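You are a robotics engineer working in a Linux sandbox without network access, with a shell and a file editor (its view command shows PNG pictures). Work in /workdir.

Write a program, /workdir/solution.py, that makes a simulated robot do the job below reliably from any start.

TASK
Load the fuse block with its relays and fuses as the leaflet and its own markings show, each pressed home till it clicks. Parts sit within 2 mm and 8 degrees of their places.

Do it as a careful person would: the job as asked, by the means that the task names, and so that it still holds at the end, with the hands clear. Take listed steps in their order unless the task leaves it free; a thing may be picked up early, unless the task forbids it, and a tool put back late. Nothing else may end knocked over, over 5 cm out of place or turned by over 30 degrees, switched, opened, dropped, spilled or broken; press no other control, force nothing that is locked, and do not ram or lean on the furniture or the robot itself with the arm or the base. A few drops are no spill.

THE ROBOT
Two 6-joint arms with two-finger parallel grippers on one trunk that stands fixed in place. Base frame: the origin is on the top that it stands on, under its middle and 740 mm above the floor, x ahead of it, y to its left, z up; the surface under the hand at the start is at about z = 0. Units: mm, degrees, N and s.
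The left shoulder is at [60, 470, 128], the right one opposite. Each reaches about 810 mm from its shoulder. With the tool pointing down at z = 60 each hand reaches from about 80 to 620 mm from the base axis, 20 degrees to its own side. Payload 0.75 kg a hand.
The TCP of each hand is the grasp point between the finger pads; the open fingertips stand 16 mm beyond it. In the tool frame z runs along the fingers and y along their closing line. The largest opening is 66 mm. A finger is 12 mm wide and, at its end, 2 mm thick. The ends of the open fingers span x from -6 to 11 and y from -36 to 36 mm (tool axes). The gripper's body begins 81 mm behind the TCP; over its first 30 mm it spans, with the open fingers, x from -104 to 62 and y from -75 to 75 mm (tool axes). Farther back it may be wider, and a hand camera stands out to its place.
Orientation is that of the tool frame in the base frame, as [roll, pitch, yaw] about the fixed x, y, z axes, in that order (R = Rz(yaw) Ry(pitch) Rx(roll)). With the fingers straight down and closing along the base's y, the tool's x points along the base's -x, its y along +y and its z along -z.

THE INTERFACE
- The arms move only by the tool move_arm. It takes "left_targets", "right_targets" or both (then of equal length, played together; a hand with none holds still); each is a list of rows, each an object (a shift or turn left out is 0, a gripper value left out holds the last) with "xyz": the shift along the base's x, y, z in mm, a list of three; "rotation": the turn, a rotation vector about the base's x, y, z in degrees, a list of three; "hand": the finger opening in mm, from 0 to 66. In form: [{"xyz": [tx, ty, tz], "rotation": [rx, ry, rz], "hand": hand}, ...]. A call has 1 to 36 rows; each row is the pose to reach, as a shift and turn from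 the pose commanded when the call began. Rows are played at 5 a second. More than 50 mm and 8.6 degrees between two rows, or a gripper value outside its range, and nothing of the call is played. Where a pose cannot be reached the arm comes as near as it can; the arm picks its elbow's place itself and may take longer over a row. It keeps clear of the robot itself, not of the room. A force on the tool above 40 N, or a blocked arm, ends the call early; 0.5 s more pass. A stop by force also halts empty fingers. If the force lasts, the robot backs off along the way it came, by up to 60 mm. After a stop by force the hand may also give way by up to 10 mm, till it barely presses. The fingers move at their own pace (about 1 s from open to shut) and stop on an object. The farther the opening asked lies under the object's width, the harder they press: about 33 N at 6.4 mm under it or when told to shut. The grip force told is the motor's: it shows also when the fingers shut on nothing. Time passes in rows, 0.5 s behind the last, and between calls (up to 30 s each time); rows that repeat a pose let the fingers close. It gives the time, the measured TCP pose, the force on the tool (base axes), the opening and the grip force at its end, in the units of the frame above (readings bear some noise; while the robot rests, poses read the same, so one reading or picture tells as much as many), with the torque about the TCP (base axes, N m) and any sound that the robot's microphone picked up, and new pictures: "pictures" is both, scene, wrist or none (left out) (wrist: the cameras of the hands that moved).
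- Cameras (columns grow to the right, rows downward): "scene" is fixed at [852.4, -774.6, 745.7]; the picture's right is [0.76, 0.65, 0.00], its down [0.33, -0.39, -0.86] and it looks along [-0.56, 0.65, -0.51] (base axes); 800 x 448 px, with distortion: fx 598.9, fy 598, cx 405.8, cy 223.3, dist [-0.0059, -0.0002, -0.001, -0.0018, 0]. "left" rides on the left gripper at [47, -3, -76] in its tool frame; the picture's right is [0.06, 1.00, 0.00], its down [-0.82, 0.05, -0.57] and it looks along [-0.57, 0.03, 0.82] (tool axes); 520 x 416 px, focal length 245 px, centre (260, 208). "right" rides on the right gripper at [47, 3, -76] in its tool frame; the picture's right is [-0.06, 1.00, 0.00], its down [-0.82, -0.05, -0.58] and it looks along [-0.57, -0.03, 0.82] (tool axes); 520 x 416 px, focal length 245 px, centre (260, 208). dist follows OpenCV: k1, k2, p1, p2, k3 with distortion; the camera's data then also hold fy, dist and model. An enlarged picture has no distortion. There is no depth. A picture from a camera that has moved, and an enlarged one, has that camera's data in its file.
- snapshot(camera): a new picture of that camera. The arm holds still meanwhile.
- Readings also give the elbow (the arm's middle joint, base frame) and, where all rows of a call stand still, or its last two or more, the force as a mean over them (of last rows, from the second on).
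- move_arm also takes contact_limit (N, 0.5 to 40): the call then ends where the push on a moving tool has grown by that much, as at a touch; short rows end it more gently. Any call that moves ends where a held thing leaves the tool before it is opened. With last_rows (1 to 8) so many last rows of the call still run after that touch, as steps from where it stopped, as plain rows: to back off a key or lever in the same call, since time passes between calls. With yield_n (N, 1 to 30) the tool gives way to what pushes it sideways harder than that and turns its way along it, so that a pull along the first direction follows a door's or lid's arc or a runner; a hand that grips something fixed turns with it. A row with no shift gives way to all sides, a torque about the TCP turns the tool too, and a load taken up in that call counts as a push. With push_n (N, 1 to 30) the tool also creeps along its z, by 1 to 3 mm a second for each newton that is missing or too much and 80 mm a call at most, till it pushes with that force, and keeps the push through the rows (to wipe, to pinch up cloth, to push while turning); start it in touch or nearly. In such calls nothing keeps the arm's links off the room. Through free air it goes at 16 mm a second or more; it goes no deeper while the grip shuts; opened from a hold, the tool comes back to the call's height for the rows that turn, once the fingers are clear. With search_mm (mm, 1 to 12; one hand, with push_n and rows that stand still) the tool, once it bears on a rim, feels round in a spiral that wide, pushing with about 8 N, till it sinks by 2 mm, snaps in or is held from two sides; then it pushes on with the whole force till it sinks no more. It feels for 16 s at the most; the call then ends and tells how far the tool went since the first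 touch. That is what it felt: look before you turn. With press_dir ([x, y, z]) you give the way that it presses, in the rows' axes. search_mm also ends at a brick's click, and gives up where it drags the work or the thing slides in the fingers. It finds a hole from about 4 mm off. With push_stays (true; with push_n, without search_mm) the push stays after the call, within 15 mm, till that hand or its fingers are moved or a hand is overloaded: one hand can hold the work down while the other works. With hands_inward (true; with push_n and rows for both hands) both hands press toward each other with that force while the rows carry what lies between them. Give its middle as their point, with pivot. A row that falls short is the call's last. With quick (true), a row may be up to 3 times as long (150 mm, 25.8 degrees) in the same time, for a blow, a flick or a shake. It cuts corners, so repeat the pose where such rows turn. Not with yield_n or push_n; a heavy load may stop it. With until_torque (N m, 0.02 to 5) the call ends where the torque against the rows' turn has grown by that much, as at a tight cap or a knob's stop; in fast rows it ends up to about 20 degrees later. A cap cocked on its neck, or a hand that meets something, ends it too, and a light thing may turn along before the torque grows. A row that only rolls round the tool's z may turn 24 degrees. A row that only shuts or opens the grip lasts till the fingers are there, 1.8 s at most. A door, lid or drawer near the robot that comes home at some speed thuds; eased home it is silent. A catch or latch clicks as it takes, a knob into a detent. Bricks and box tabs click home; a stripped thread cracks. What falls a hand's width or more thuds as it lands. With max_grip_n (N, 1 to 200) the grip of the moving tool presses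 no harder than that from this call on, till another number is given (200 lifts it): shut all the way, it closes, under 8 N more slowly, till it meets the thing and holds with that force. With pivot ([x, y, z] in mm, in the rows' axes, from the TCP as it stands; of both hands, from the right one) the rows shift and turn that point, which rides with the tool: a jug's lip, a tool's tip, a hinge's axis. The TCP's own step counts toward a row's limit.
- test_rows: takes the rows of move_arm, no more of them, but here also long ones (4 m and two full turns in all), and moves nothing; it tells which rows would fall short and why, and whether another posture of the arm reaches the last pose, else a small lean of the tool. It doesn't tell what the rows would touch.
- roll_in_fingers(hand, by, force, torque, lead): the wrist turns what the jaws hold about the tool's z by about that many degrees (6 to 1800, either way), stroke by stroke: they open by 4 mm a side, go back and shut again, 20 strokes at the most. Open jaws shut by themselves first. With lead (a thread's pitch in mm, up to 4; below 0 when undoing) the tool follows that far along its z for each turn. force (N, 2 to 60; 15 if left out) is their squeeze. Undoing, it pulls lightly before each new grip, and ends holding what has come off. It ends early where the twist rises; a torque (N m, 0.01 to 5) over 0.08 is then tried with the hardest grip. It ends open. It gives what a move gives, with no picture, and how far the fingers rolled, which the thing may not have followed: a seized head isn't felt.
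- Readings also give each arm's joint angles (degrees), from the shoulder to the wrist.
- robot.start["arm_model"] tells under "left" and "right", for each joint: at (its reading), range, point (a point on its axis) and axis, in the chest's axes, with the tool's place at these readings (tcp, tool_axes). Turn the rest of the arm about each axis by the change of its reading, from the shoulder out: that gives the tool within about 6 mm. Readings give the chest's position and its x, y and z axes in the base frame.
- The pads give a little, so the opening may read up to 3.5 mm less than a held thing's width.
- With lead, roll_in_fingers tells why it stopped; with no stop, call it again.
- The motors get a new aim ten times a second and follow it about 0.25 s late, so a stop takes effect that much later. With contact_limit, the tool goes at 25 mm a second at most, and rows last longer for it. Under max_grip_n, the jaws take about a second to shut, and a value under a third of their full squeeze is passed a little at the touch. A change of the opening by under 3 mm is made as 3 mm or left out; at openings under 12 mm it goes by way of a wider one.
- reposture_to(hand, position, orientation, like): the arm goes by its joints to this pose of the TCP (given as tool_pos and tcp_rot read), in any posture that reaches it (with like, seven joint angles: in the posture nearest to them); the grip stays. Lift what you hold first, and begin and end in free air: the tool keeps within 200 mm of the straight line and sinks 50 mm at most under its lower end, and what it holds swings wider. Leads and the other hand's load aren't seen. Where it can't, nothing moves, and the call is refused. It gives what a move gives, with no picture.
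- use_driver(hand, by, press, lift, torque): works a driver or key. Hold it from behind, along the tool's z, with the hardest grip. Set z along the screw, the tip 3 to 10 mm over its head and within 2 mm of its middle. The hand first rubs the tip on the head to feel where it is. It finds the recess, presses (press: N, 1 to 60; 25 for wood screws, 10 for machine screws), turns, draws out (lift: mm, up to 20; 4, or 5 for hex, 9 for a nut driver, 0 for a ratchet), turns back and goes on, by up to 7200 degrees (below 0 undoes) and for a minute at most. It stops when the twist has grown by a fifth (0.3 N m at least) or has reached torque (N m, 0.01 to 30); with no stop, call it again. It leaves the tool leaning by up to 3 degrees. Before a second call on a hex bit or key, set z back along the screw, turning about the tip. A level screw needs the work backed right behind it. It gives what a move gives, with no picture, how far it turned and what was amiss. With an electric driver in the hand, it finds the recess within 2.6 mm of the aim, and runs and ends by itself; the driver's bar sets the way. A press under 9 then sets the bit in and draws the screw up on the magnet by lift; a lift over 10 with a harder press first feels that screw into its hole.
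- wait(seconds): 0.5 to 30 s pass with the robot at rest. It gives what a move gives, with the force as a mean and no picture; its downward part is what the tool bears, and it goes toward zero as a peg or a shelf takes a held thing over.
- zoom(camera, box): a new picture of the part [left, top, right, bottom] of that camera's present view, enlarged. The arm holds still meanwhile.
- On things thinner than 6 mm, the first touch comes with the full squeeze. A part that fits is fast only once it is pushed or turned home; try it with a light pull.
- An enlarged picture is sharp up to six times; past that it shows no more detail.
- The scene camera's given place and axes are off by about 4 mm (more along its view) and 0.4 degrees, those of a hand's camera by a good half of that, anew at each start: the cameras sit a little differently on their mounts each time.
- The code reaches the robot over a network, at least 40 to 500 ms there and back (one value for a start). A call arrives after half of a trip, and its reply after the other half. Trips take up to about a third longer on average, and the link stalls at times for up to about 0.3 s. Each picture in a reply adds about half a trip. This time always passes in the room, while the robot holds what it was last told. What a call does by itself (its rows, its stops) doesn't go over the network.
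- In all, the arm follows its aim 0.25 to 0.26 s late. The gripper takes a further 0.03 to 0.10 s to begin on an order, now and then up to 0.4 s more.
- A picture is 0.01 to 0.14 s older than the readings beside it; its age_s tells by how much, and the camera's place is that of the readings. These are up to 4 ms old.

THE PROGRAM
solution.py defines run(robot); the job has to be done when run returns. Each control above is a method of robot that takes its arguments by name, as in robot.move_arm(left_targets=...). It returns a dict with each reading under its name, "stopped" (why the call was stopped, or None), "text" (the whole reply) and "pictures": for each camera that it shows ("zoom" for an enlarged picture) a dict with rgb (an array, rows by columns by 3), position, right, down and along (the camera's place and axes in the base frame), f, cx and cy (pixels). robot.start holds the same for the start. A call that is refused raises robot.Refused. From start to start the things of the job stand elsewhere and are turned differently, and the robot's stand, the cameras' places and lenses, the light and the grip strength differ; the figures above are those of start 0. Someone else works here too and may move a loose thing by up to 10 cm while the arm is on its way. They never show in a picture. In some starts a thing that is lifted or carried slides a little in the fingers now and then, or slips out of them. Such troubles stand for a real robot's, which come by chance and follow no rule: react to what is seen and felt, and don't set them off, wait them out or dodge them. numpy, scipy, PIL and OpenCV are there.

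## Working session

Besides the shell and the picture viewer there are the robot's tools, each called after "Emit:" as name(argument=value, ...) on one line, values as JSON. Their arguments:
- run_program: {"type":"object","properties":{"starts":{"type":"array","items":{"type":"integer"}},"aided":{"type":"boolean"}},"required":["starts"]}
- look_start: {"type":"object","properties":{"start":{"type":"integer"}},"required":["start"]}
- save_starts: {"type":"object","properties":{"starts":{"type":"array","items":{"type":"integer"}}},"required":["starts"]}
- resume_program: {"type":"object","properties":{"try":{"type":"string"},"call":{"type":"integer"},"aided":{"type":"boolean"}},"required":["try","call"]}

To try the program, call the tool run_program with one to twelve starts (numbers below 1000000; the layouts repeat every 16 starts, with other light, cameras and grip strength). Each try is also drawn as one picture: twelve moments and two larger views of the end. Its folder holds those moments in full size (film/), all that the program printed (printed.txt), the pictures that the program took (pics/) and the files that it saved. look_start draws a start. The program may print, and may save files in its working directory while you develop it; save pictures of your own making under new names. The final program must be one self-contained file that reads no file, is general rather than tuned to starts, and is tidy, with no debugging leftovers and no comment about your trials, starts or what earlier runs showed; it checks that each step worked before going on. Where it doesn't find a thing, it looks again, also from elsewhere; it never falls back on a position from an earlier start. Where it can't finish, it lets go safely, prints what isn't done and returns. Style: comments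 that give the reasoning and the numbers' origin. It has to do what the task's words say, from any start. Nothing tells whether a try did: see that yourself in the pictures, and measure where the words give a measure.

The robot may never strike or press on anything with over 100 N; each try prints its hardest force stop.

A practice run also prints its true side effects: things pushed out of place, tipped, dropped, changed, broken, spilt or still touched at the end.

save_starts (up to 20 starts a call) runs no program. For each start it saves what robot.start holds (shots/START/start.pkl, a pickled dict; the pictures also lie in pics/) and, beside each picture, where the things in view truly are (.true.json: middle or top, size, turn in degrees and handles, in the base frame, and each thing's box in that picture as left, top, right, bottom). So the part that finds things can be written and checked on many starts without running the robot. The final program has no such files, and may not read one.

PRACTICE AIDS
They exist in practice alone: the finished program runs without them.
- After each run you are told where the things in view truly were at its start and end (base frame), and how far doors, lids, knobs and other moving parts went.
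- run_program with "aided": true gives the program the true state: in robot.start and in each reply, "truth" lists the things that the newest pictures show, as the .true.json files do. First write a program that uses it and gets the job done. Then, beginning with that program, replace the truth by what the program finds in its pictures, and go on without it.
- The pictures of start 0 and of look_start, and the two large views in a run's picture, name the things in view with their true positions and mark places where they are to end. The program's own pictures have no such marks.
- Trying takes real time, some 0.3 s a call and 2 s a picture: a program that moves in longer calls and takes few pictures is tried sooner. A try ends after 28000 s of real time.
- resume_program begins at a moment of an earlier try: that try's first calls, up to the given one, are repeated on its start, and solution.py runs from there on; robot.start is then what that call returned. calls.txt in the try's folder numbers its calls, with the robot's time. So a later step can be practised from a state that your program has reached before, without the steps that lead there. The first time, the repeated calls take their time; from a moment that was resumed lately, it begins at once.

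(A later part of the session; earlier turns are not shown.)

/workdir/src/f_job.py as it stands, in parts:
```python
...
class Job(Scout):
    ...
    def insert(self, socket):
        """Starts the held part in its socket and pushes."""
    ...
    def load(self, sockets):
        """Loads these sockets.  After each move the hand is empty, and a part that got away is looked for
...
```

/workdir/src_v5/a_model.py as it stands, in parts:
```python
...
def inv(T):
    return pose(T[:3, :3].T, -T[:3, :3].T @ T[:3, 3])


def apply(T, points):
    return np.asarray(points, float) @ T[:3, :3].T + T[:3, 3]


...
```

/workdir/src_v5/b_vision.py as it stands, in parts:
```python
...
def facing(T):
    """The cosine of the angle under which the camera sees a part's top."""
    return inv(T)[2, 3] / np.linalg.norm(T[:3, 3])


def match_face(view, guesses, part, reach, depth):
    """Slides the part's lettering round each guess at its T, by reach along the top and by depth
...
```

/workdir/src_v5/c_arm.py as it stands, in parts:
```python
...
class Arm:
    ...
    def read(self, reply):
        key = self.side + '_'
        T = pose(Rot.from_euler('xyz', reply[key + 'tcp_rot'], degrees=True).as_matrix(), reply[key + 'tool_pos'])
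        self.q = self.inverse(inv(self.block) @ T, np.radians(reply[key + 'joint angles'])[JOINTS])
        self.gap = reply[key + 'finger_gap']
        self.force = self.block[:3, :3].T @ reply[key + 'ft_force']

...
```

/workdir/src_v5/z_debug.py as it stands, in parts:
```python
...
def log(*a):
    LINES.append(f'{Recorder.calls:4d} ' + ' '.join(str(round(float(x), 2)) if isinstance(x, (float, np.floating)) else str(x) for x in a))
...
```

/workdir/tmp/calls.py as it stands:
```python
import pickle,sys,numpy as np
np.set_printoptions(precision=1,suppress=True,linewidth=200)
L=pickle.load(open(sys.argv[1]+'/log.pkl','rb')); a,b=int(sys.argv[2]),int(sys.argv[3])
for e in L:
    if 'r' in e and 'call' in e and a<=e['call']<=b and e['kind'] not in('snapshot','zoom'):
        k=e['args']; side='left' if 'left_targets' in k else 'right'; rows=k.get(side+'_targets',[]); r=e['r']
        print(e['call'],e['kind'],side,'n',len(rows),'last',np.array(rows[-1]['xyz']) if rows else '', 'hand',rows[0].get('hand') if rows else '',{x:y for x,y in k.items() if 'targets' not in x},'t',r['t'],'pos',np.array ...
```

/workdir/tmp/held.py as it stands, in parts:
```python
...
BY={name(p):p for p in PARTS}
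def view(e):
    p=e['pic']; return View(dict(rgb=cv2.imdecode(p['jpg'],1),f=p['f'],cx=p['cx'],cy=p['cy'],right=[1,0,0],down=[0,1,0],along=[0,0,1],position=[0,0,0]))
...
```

View /workdir/tmp/a.png

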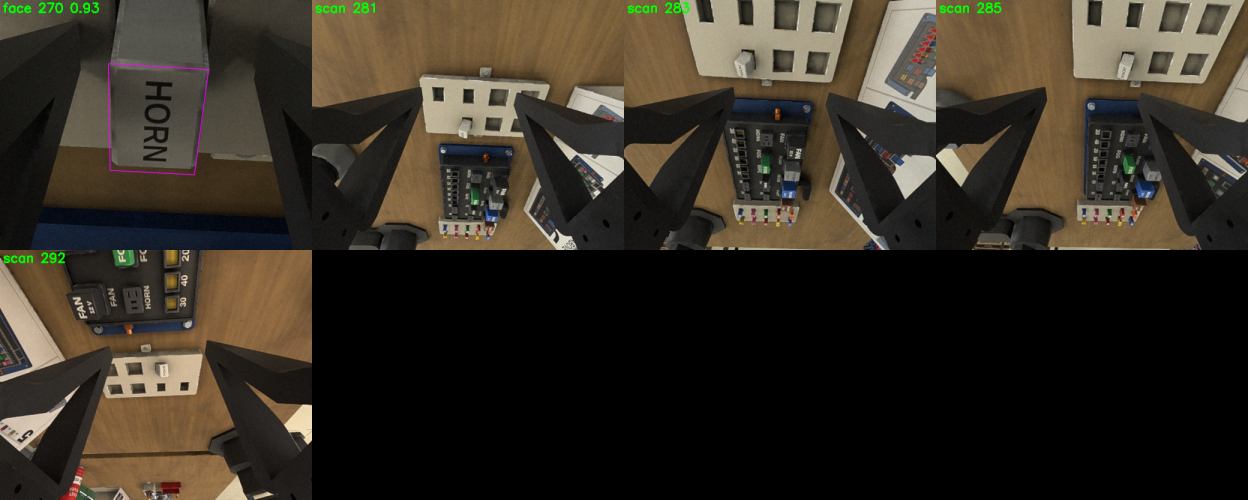

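```bash
cd /workdir && python tmp/calls.py runs/030_start55 271 281 | cut -c1-200; ls runs/030_start55/pics | wc -l; ls runs/030_start55/pics | tail -3; grep -n "" runs/030_start55/calls.txt | sed -n 275,282p | cut -c1-200; grep -E "colours|spots|SEARCH|== white" runs/030_start55/log.txt | sed 's/  */ /g' | cut -c1-130 | head -60
```

```text
271 move_arm left n 3 last [0. 0. 0.] hand 0.0 {} t 378.3 pos [313.  102.9  38. ] F [-2.2  0.1  9.4] gap 14.6  []
272 move_arm left n 5 last [ 2.8 -3.7 39. ] hand None {} t 379.9 pos [312.  104.7  55.5] F [ 0.   0.  -1.7] gap 14.4  []
273 move_arm left n 5 last [-3.2  2.9 68.6] hand None {} t 381.4 pos [310.5 104.3 124.7] F [-0.6 -0.2 -1.3] gap 0.0 stopped in row 5 (left hand): the held thing left the tool;  []
274 reposture_to right n 0 last  hand  {'hand': 'left', 'position': [310.49968038031056, 104.30009455570129, 124.70017371794884], 'like': [52.23067628234817, 13.884782844331452, 0.0, 92.2903596529427,
277 move_arm left n 6 last [24.9 10.2 26.9] hand 66.0 {} t 384.3 pos [333.2 116.3 145.9] F [-3.8  3.1 -1.5] gap 65.9  []
280 move_arm left n 8 last [-26.4  99.1  26.9] hand 66.0 {} t 387.2 pos [310.1 210.5 164.7] F [ 3.2 -2.6  0.5] gap 65.9  []
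2084
998_left.png
999_zoom.json
999_zoom.png
275:275 382.3 s snapshot
276:276 382.5 s snapshot
277:277 384.3 s move_arm
278:278 384.4 s zoom
279:279 384.8 s zoom
280:280 387.2 s move_arm
281:281 387.3 s snapshot
282:282 389.7 s move_arm
 262 == white micro relay HORN left lean 8.0 goal [-96. -1. 73.3 0. 0. 0. ]
 276 SEARCH white micro relay HORN [-226.45 -28.62 124.39]
 292 spots [(0.49004173278808594, array([-109.3, 82.8, 10. ])), (0.46771499514579773, array([-99.3, 62.8, 50. ])), (0.450191438198
 309 colours [0.04 0.15 0.02 0.02]
 326 colours [0.02 0.03 0.07 0.15]
 335 colours [0.05 0.01 0.36]
 355 colours [0.12 0.03 0.16 0.27]
 379 colours [0.51 0.46 0.15 0.16 0.18 0.31]
 437 spots [(0.5296993255615234, array([-41.43, 48.57, 50. ])), (0.5050864815711975, array([-51.43, 52.86, 50. ])), (0.47899281978
 447 colours [0.53 0.5 0.19]
 467 colours [0.08 0.21 0.17 0.16]
 481 colours [0.03 0.16 0.08]
 504 colours [0.32 0.23 0.17 0.19 0.18]
 528 colours [0.14 0.03 0.14 0.34 0.25 0.06]
 529 == white micro relay HORN right lean 20.0 goal None
 541 SEARCH white micro relay HORN [-31.93 45.53 103.05]
 560 spots [(0.6217191219329834, array([-36.21, 39.82, 50. ])), (0.5875204801559448, array([-47.64, 44.1 , 50. ])), (0.50264418125
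 569 colours [0.27 0.39 0.32]
 589 colours [0.86 0.28 0.08 0.07]
 606 colours [0.02 0.03 0.03 0.03]
 623 colours [0.16 0.08 0.08 0.13]
 640 colours [0.12 0.13 0.06 0.15]
 697 spots [(0.5211902856826782, array([-54.29, 51.43, 50. ])), (0.47993361949920654, array([-110., 60., 50.])), (0.47638553380966
 720 colours [0.13 0.12 0.04 0.03]
 737 colours [0.53 0.74 0.88 0.56]
 749 colours [0.03 0.17 0.03]
 764 colours [0.07 0.02 0.26 0.74]
 784 colours [0.09 0.03 0.14 0.17]
 788 == white micro relay HORN right lean 20.0 goal None
 799 SEARCH white micro relay HORN [ 209.08 -113.12 34.57]
 814 spots [(0.37190860509872437, array([ 70.51, 112.59, 10. ])), (0.357815682888031, array([199.08, -17.41, 10. ])), (0.354294121
 820 colours [0.02 0.03]
 838 colours [0.6 0.62 0.65 0.53 0.42]
 853 colours [0.02 0.17 0. 0.04]
 868 colours [0.07 0.2 0.01 0.04]
 888 colours [0.83 0.26 0.05 0.1 ]
 892 == white micro relay HORN right lean 20.0 goal None
 902 SEARCH white micro relay HORN [202.54 -13.88 35.24]
 917 spots [(0.6090680360794067, array([-57.46, 50.4 , 50. ])), (0.5249227285385132, array([-51.75, 51.83, 50. ])), (0.51731735467
 934 colours [0.84 0.12 0.02 0.21]
 958 colours [0.13 0.02 0.17 0.39 0.28 0.04]
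 964 colours [0.74 0.69]
 983 colours [0.04 0.04 0.03 0.04]
 985 colours [0.87]
 989 == white micro relay HORN right lean 20.0 goal None
1000 SEARCH white micro relay HORN [ 78.43 139.05 49.54]
1011 spots [(0.6265975832939148, array([-45.86, 41.91, 50. ])), (0.6228052973747253, array([-40.15, 34.77, 50. ])), (0.55598521232
1031 colours [0.4 0.79 0.28 0.12 0.09]
1051 colours [0.04 0.03 0.03 0.04 0.04]
1072 colours [0.13 0.55 0.17 0.15 0.23 0.26]
1092 colours [0.09 0.22 0.16 0.16]
1116 colours [0.51 0.53 0.32 0.25 0.31 0.24]
1510 SEARCH blue cartridge fuse 20 [221.81 -88.01 76.14]
1522 spots [(0.608303964138031, array([227.53, -90.87, 30. ])), (0.5501132011413574, array([223.24, -90.87, 30. ])), (0.5312201380
1703 == white micro relay HORN right lean 20.0 goal None
1713 SEARCH white micro relay HORN [44.15 -9.39 77.83]
1724 spots [(0.5528202652931213, array([-44.42, 43.47, 50. ])), (0.5244922041893005, array([-61.57, 52.04, 50. ])), (0.40233063697
1744 colours [0.42 0.54 0.28 0.13 0.17 0.3 ]
1756 colours [0.79 0.35 0.16]
1776 colours [0.76 0.06 0.02 0.28]
```

```bash
cd /workdir && python - <<'EOF'
import pickle,glob,cv2,numpy as np
L=pickle.load(open('runs/030_start55/log.pkl','rb'))
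pc=[e['call'] for e in L if e['kind'] in('zoom','snapshot')]
fs=sorted([f for f in glob.glob('runs/030_start55/pics/*.png') if not f.split('/')[-1].startswith('000')],key=lambda f:int(f.split('/')[-1].split('_')[0]))
print(len(pc),len(fs))
ims=[]
for c in (276,278,279,540,541,798,799,901,902,999,1000,1712):
    im=cv2.resize(cv2.imread(fs[pc.index(c)]),(520,416)); cv2.putText(im,str(c),(5,25),0,.8,(0,255,0),2); ims.append(im)
cv2.imwrite('tmp/a.png',cv2.resize(np.vstack([np.hstack(ims[i:i+4]) for i in (0,4,8)]),None,fx=.75,fy=.75))
EOF
```

```text
1039 1039
```

View /workdir/tmp/a.png

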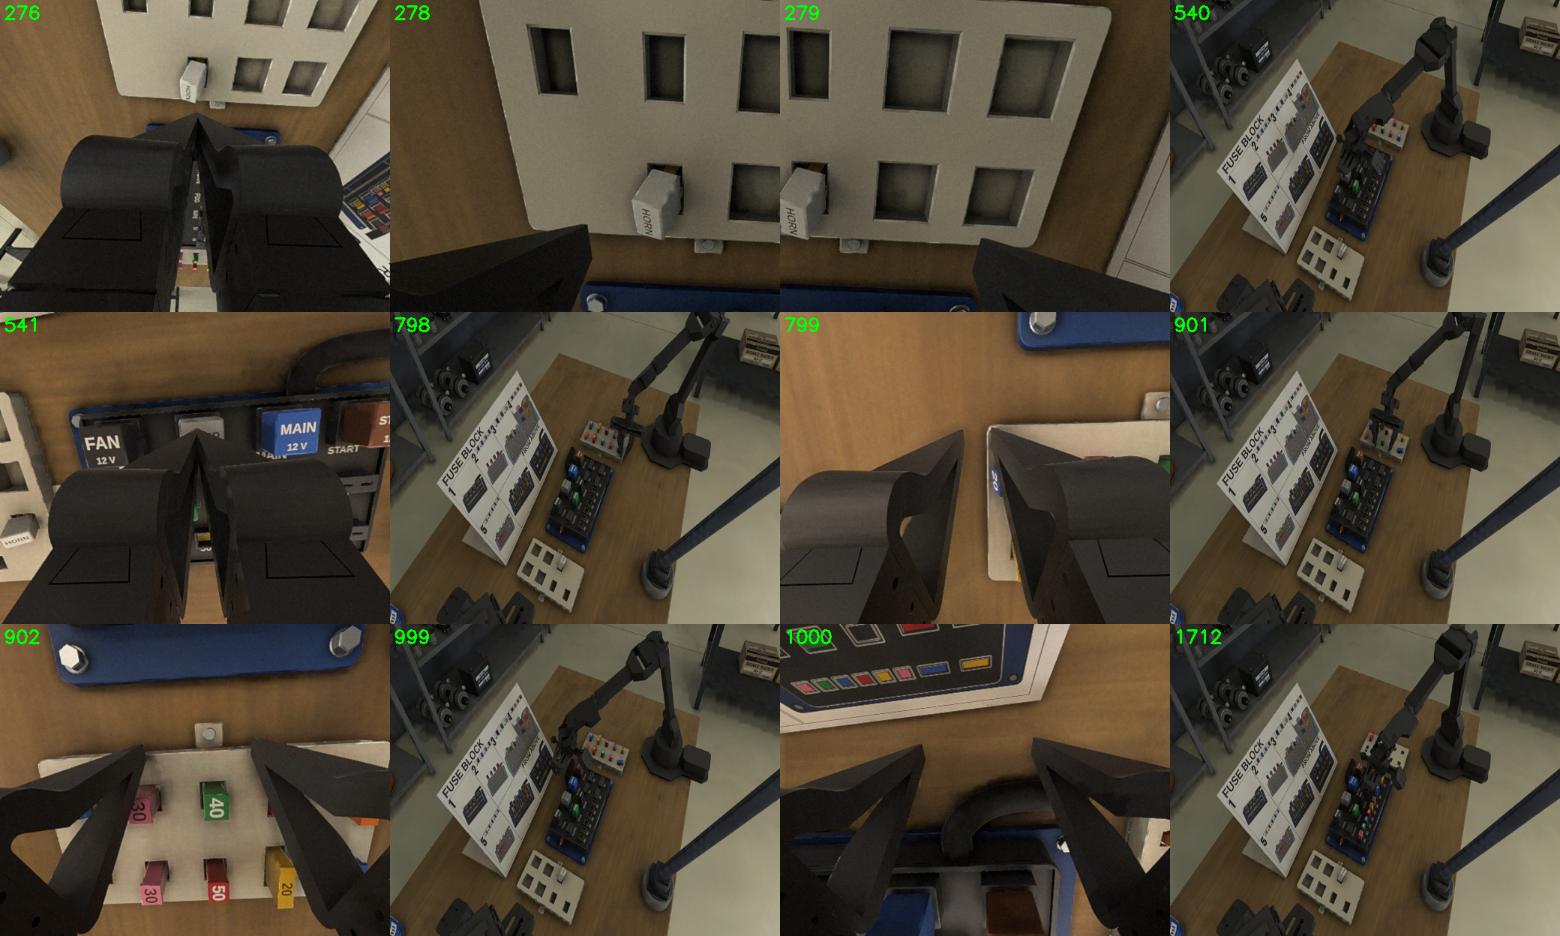

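```bash
cd /workdir && cat tmp/x_drop.py; cat tmp/held.py; cat tmp/rec.py; grep -l "left the tool" runs/*/log.txt | head -30
```

```text
class Job(Job):
    N = 3
    def pick(self, part, source, transfer):
        super().pick(part, source, transfer)
        if part in self.todrop and transfer.goal is not None:
            self.todrop.remove(part); rng = self.rng; arm = self.arm
            back = arm.tool(); f = rng.uniform(0, 1)
            T = at_height(shift(*f * (transfer.goal - source)[:3, 3]) @ back, 126)
            self.travel(T); self.hold = None
            if rng.random() < .3:
                log('DROPPED (only lost sight)', name(part)); raise Trouble('its top no longer shows')
            arm.move(T); arm.fingers(50); arm.fingers(0)
            r = self.robot.move_arm(**{arm.side + '_targets': [{}]}, pictures='both')
            for t in r['truth'] if isinstance(r['truth'], list) else r['truth'].get('things', []):
                if t['name'].startswith(part.colour) and part.kind.name.split()[0] in t['name']:
                    log('DROPPED', name(part), T[:2, 3], apply(inv(arm.block), t.get('centre', t.get('top'))), {k: v for k, v in t.items() if k not in ('centre', 'name', 'box', 'size')})
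            raise Trouble('it slipped out of the fingers')

    def load(self, sockets):
        if not hasattr(self, 'rng'):
            self.rng = np.random.default_rng(int(abs(self.robot.start['left_tool_pos'][0]) * 10))
            self.chosen = [SOCKETS[i] for i in self.rng.permutation(16)[:self.N]]
            self.todrop = [s.part for s in self.chosen]
        super().load(sockets)
        if len(sockets) == 17:
            for s in SOCKETS:
                if s in self.chosen or s not in self.bench.done:
                    log('OUTCOME', name(s.part), s in self.bench.done); print('OUTCOME', name(s.part), s in self.bench.done)


_run = run
def run(robot):
    global print
    import builtins
    print = lambda *a: builtins.print(*a) if str(a[0]).startswith('OUTCOME') else None
    _run(robot)
import pickle,sys,numpy as np,glob
exec(''.join(open(f).read() for f in sorted(glob.glob('src/[a-c]_*.py'))))
np.set_printoptions(precision=2,suppress=True,linewidth=200)
sys.path.insert(0,'tmp'); from show import tile
BY={name(p):p for p in PARTS}
def view(e):
    p=e['pic']; return View(dict(rgb=cv2.imdecode(p['jpg'],1),f=p['f'],cx=p['cx'],cy=p['cy'],right=[1,0,0],down=[0,1,0],along=[0,0,1],position=[0,0,0]))
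def overlay(v,T,part,txt=''):
    im=v.rgb.copy(); a,b,_=np.array(part.kind.size)/2
    cv2.polylines(im,[np.round(v.project(T,[[-a,-b,0],[a,-b,0],[a,b,0],[-a,b,0]])*16).astype('i4')],True,(255,0,255),1,cv2.LINE_AA,4)
    cv2.putText(im,txt,(5,20),0,.7,(0,255,0),2); return im
if __name__=='__main__':
    L=pickle.load(open(sys.argv[1]+'/log.pkl','rb')); want=list(map(int,sys.argv[2:])); ims=[]
    for e in L:
        if e['kind'] in('held','face') and e['call'] in want:
            v=view(e); T=e['seen'] if e['kind']=='face' else inv(e['mount'])@e['new']
            ims.append(overlay(v,T,BY[e['part']],f"{e['call']} {e['share']:.2f}"))
    tile(ims,4,'tmp/a.png',.75)
"""compact recovery log: rec.py RUN [a b]"""
import sys,re
a,b=(int(sys.argv[2]),int(sys.argv[3])) if len(sys.argv)>3 else (0,1e9)
last=None;n=0
for l in open(sys.argv[1]+'/log.txt'):
    c=int(l[:5]) if l[:5].strip().isdigit() else None
    if c is None or not a<=c<=b: continue
    t=re.sub(r'\s+',' ',l[5:].strip()); t=re.sub(r'(\d\.\d\d)\d+',r'\1',t).replace('array','').replace('[ ','[')
    if t.startswith(('stock','deck','press','confirm','hover','held','part','grip miss','move miss')) and 'SLID' not in t and '-v' not in sys.argv: continue
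    if t.startswith('deck'): continue
    key=None
    if t.startswith('test'): key='test '+('body' if "body" in t else 'other')
    m=re.match(r'read at (\[.*?\]) ([\d.]+)',t)
    if m and float(m.group(2))<.5: key='read none '+m.group(1)
    if t.startswith('!') and 'body' in t: key='! body'
    if key:
        if key==last: n+=1; continue
        if last: print('    ',last,'x',n)
        last,n=key,1; continue
    if last: print('    ',last,'x',n); last=None
    print(c,t[:150])
runs/013_start0/log.txt
runs/016_start22/log.txt
runs/022_start2/log.txt
runs/025_start0/log.txt
runs/030_start55/log.txt
```

```bash
cd /workdir && cat > tmp/orb.py <<'EOF'
import sys,time; sys.path.insert(0,'tmp')
exec(open('tmp/held.py').read().split("if __name__")[0])
E=[];N=[]
for f in sorted(glob.glob('runs/0[23]*/log.pkl')):
    t=open(f.replace('.pkl','.txt')).read()
    if 'read at' not in t: continue
    L=pickle.load(open(f,'rb'))
    for e in L:
        if e['kind']=='orbit':
            e['run']=f.split('/')[1]; (E if e['share']>.82 else N).append(e)
print(len(E),len(N)); pickle.dump((E,N[::4]),open('tmp/orbits.pkl','wb'))
for e in E: print(e['run'],e['call'],e['part'],round(e['share'],2),round(facing(e['seen']),2),round(np.linalg.norm(e['seen'][:3,3])),round(np.linalg.norm(e['seen'][:3,3])-np.linalg.norm(apply(inv(e['camera']),e['point']))),end=' | ')
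e=E[0];v=view(e);t=time.time();m=match_face(v,[e['seen']]*100,BY[e['part']],20,0.1);print((time.time()-t)/len(m))
EOF
python tmp/orb.py | cut -c1-3000
```

```text
157 1223
021_start22 322 black micro relay WIPE 0.83 0.27 219 2 | 021_start22 390 black micro relay WIPE 0.87 0.25 218 -1 | 021_start22 490 black micro relay WIPE 0.92 0.31 219 1 | 022_start0 177 green micro relay FOG 0.98 0.51 210 -9 | 022_start0 230 green micro relay FOG 0.98 0.48 207 -10 | 022_start0 289 green micro relay FOG 0.98 0.49 211 -8 | 022_start0 350 green micro relay FOG 0.98 0.5 211 -7 | 022_start0 413 green micro relay FOG 0.98 0.5 210 -9 | 022_start0 476 green micro relay FOG 0.98 0.5 211 -9 | 022_start0 515 blue maxi fuse 60 0.95 0.53 209 -9 | 022_start0 912 blue cartridge fuse 20 0.96 0.54 212 -4 | 022_start0 1016 red cartridge fuse 50 0.92 0.26 217 -1 | 022_start2 195 red maxi fuse 50 0.96 0.36 204 0 | 022_start2 242 red maxi fuse 50 0.96 0.37 203 0 | 022_start2 276 red maxi fuse 50 0.94 0.28 208 4 | 022_start2 314 red maxi fuse 50 0.96 0.49 201 -2 | 022_start2 361 red maxi fuse 50 0.97 0.49 203 -1 | 022_start2 400 orange maxi fuse 40 0.88 0.49 226 7 | 022_start2 425 orange maxi fuse 40 0.88 0.45 217 0 | 022_start2 560 yellow maxi fuse 20 0.92 0.51 203 -15 | 022_start2 592 yellow maxi fuse 20 0.92 0.52 216 -16 | 022_start2 623 yellow maxi fuse 20 0.91 0.52 216 -16 | 022_start2 654 yellow maxi fuse 20 0.92 0.53 215 -16 | 022_start2 685 yellow maxi fuse 20 0.92 0.51 214 -18 | 022_start2 716 yellow maxi fuse 20 0.91 0.52 214 -18 | 022_start2 748 pink cartridge fuse 30 0.9 0.35 197 -3 | 022_start2 778 pink cartridge fuse 30 0.91 0.35 201 -3 | 022_start2 808 pink cartridge fuse 30 0.9 0.35 200 -2 | 022_start2 840 pink cartridge fuse 30 0.88 0.63 198 -5 | 022_start2 873 pink cartridge fuse 30 0.91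 0.35 201 -3 | 022_start2 917 pink cartridge fuse 30 0.91 0.5 185 -17 | 022_start2 958 red cartridge fuse 50 0.97 0.47 218 15 | 022_start2 1010 red cartridge fuse 50 0.95 0.28 214 -5 | 022_start2 1051 red cartridge fuse 50 0.94 0.28 216 -5 | 022_start2 1084 red cartridge fuse 50 0.95 0.27 215 -6 | 022_start2 1183 pink cartridge fuse 30 0.9 0.58 199 -4 | 024_start37 123 grey cube relay PUMP 0.93 0.72 196 -21 | 024_start38 236 blue cube relay MAIN 0.91 0.66 173 -9 | 024_start40 204 brown cube relay START 0.94 0.33 217 1 | 025_start0 76 green micro relay FOG 0.98 0.45 209 -10 | 025_start0 221 yellow maxi fuse 20 0.93 0.42 212 -6 | 025_start0 251 yellow maxi fuse 20 0.83 0.32 214 -3 | 025_start0 297 yellow maxi fuse 20 0.84 0.32 211 -4 | 025_start0 343 yellow maxi fuse 20 0.82 0.32 211 -3 | 025_start0 462 green cartridge fuse 40 0.94 0.38 187 0 | 025_start0 510 red cartridge fuse 50 0.94 0.5 214 -4 | 025_start0 647 red cartridge fuse 50 0.95 0.49 215 -3 | 025_start0 693 red cartridge fuse 50 0.94 0.5 216 -2 | 025_start0 739 red cartridge fuse 50 0.94 0.5 216 -2 | 025_start0 785 red cartridge fuse 50 0.95 0.5 216 -2 | 025_start0 942 red cartridge fuse 50 0.95 0.49 215 -2 | 025_start0 988 red cartridge fuse 50 0.94 0.51 216 -2 | 025_start0 1034 red cartridge fuse 50 0.94 0.5 217 -1 | 025_start0 1080 red cartridge fuse 50 0.95 0.5 215 -2 | 025_start0 1126 r
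```

```bash
cd /workdir && python tmp/orb.py | tail -c 30; for r in runs/030_start55 runs/027_start*; do grep -n "! .*force" $r/log.txt | sed 's/  */ /g' | cut -c1-260; done; for r in 013_start0 016_start22 022_start2 025_start0; do grep -A3 "left the tool" runs/$r/log.txt | sed 's/  */ /g' | cut -c1-200| head -5; done
```

```text
199 -6 | 0.001821743647257487
397: 796 ! stopped in row 1 (right hand): the force on the tool passed its limit at 70 N (the readings are from after the stop) [reset] [] [ 0.65 -2.39 1.5 ] 16.3
886:1631 ! stopped in row 7 (right hand): the force on the tool changed by as much as was asked; the commanded pose now lies on the row's line, as far along as the tool got [] [-0. 0.1 7.8] 33.8
928:1710 ! stopped in row 7 (right hand): the force on the tool changed by as much as was asked; the commanded pose now lies on the row's line, as far along as the tool got [] [ 3.84 -1.92 6.3 ] 51.0
550: 907 ! stopped in row 1 (right hand): the force on the tool passed its limit at 52 N (the readings are from after the stop) [reset] [] [ 1.29 -0.42 -0.1 ] 16.8
770:1381 ! stopped in row 7 (right hand): the force on the tool changed by as much as was asked; the commanded pose now lies on the row's line, as far along as the tool got [] [-1.12 -1.59 3.8 ] 31.9
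783:1413 ! stopped in row 7 (right hand): the force on the tool changed by as much as was asked; the commanded pose now lies on the row's line, as far along as the tool got [] [-1.03 -2.29 4.6 ] 31.9
796:1445 ! stopped in row 7 (right hand): the force on the tool changed by as much as was asked; the commanded pose now lies on the row's line, as far along as the tool got [] [-0.04 -2.9 4. ] 31.9
809:1477 ! stopped in row 7 (right hand): the force on the tool changed by as much as was asked; the commanded pose now lies on the row's line, as far along as the tool got [] [ 1.79 -0.92 2.4 ] 31.9
822:1509 ! stopped in row 7 (right hand): the force on the tool changed by as much as was asked; the commanded pose now lies on the row's line, as far along as the tool got [] [ 1.69 -1.22 3.1 ] 34.1
834:1545 ! stopped in row 7 (right hand): the force on the tool changed by as much as was asked; the commanded pose now lies on the row's line, as far along as the tool got [] [ 1.99 -1.22 5. ] 34.1
846:1581 ! stopped in row 7 (right hand): the force on the tool changed by as much as was asked; the commanded pose now lies on the row's line, as far along as the tool got [] [ 2.3 -0.23 4.5 ] 34.1
858:1617 ! stopped in row 7 (right hand): the force on the tool changed by as much as was asked; the commanded pose now lies on the row's line, as far along as the tool got [] [ 2.49 -0.43 4.1 ] 34.1
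957:1856 ! stopped in row 7 (right hand): the force on the tool changed by as much as was asked; the commanded pose now lies on the row's line, as far along as the tool got [] [ 3.23 -5.64 11.7 ] 34.6
971:1894 ! stopped in row 1 (right hand): the force on the tool passed its limit at 54 N (the readings are from after the stop) [reset] [] [-0.59 0.91 0.6 ] 29.3
990:1952 ! stopped in row 7 (right hand): the force on the tool changed by as much as was asked; the commanded pose now lies on the row's line, as far along as the tool got [] [ 3.54 -4.84 9.6 ] 34.1
 32 ! stopped in row 8 (right hand): the held thing left the tool [reset] [] [-1.22 0.87 -0.6 ] 0.0
 32 move miss [-166.52 8.15 -1.11] [0. 0. 0. 0. 0. 0.] [-0.15 1.3 -0.5 0.15 0.3 -0.12]
 32 TROUBLE it slipped out of the fingers
 35 == blue cube relay MAIN right 0
 519 ! stopped in row 4 (right hand): the held thing left the tool [reset] [] [ 0.62 0.96 -2.5 ] 0.0
 521 TROUBLE it slipped out of the fingers
 253 ! stopped in row 4 (right hand): the held thing left the tool [reset] [] [ 0.09 -0.8 -3.5 ] 0.0
 254 TROUBLE it slipped out of the fingers
 256 SEARCH red maxi fuse 50 [264.62 -46.59 45.83]
 271 spots [(0.20648595690727234, array([250.33, -63.73, 30. ]))]
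 233 ! stopped in row 5 (left hand): the held thing left the tool [reset] ['heard: thud'] [-0.68 -0.71 -2.2 ] 0.0
 234 TROUBLE it slipped out of the fingers
 236 SEARCH yellow maxi fuse 20 [166.52 41.87 126.99]
 247 spots [(0.3721585273742676, array([165.09, 84.73, 10. ])), (0.33836907148361206, array([173.66, 86.16, 10. ])), (0.2908940315246582, array([165.09, 81.87, 10. ]))]
```

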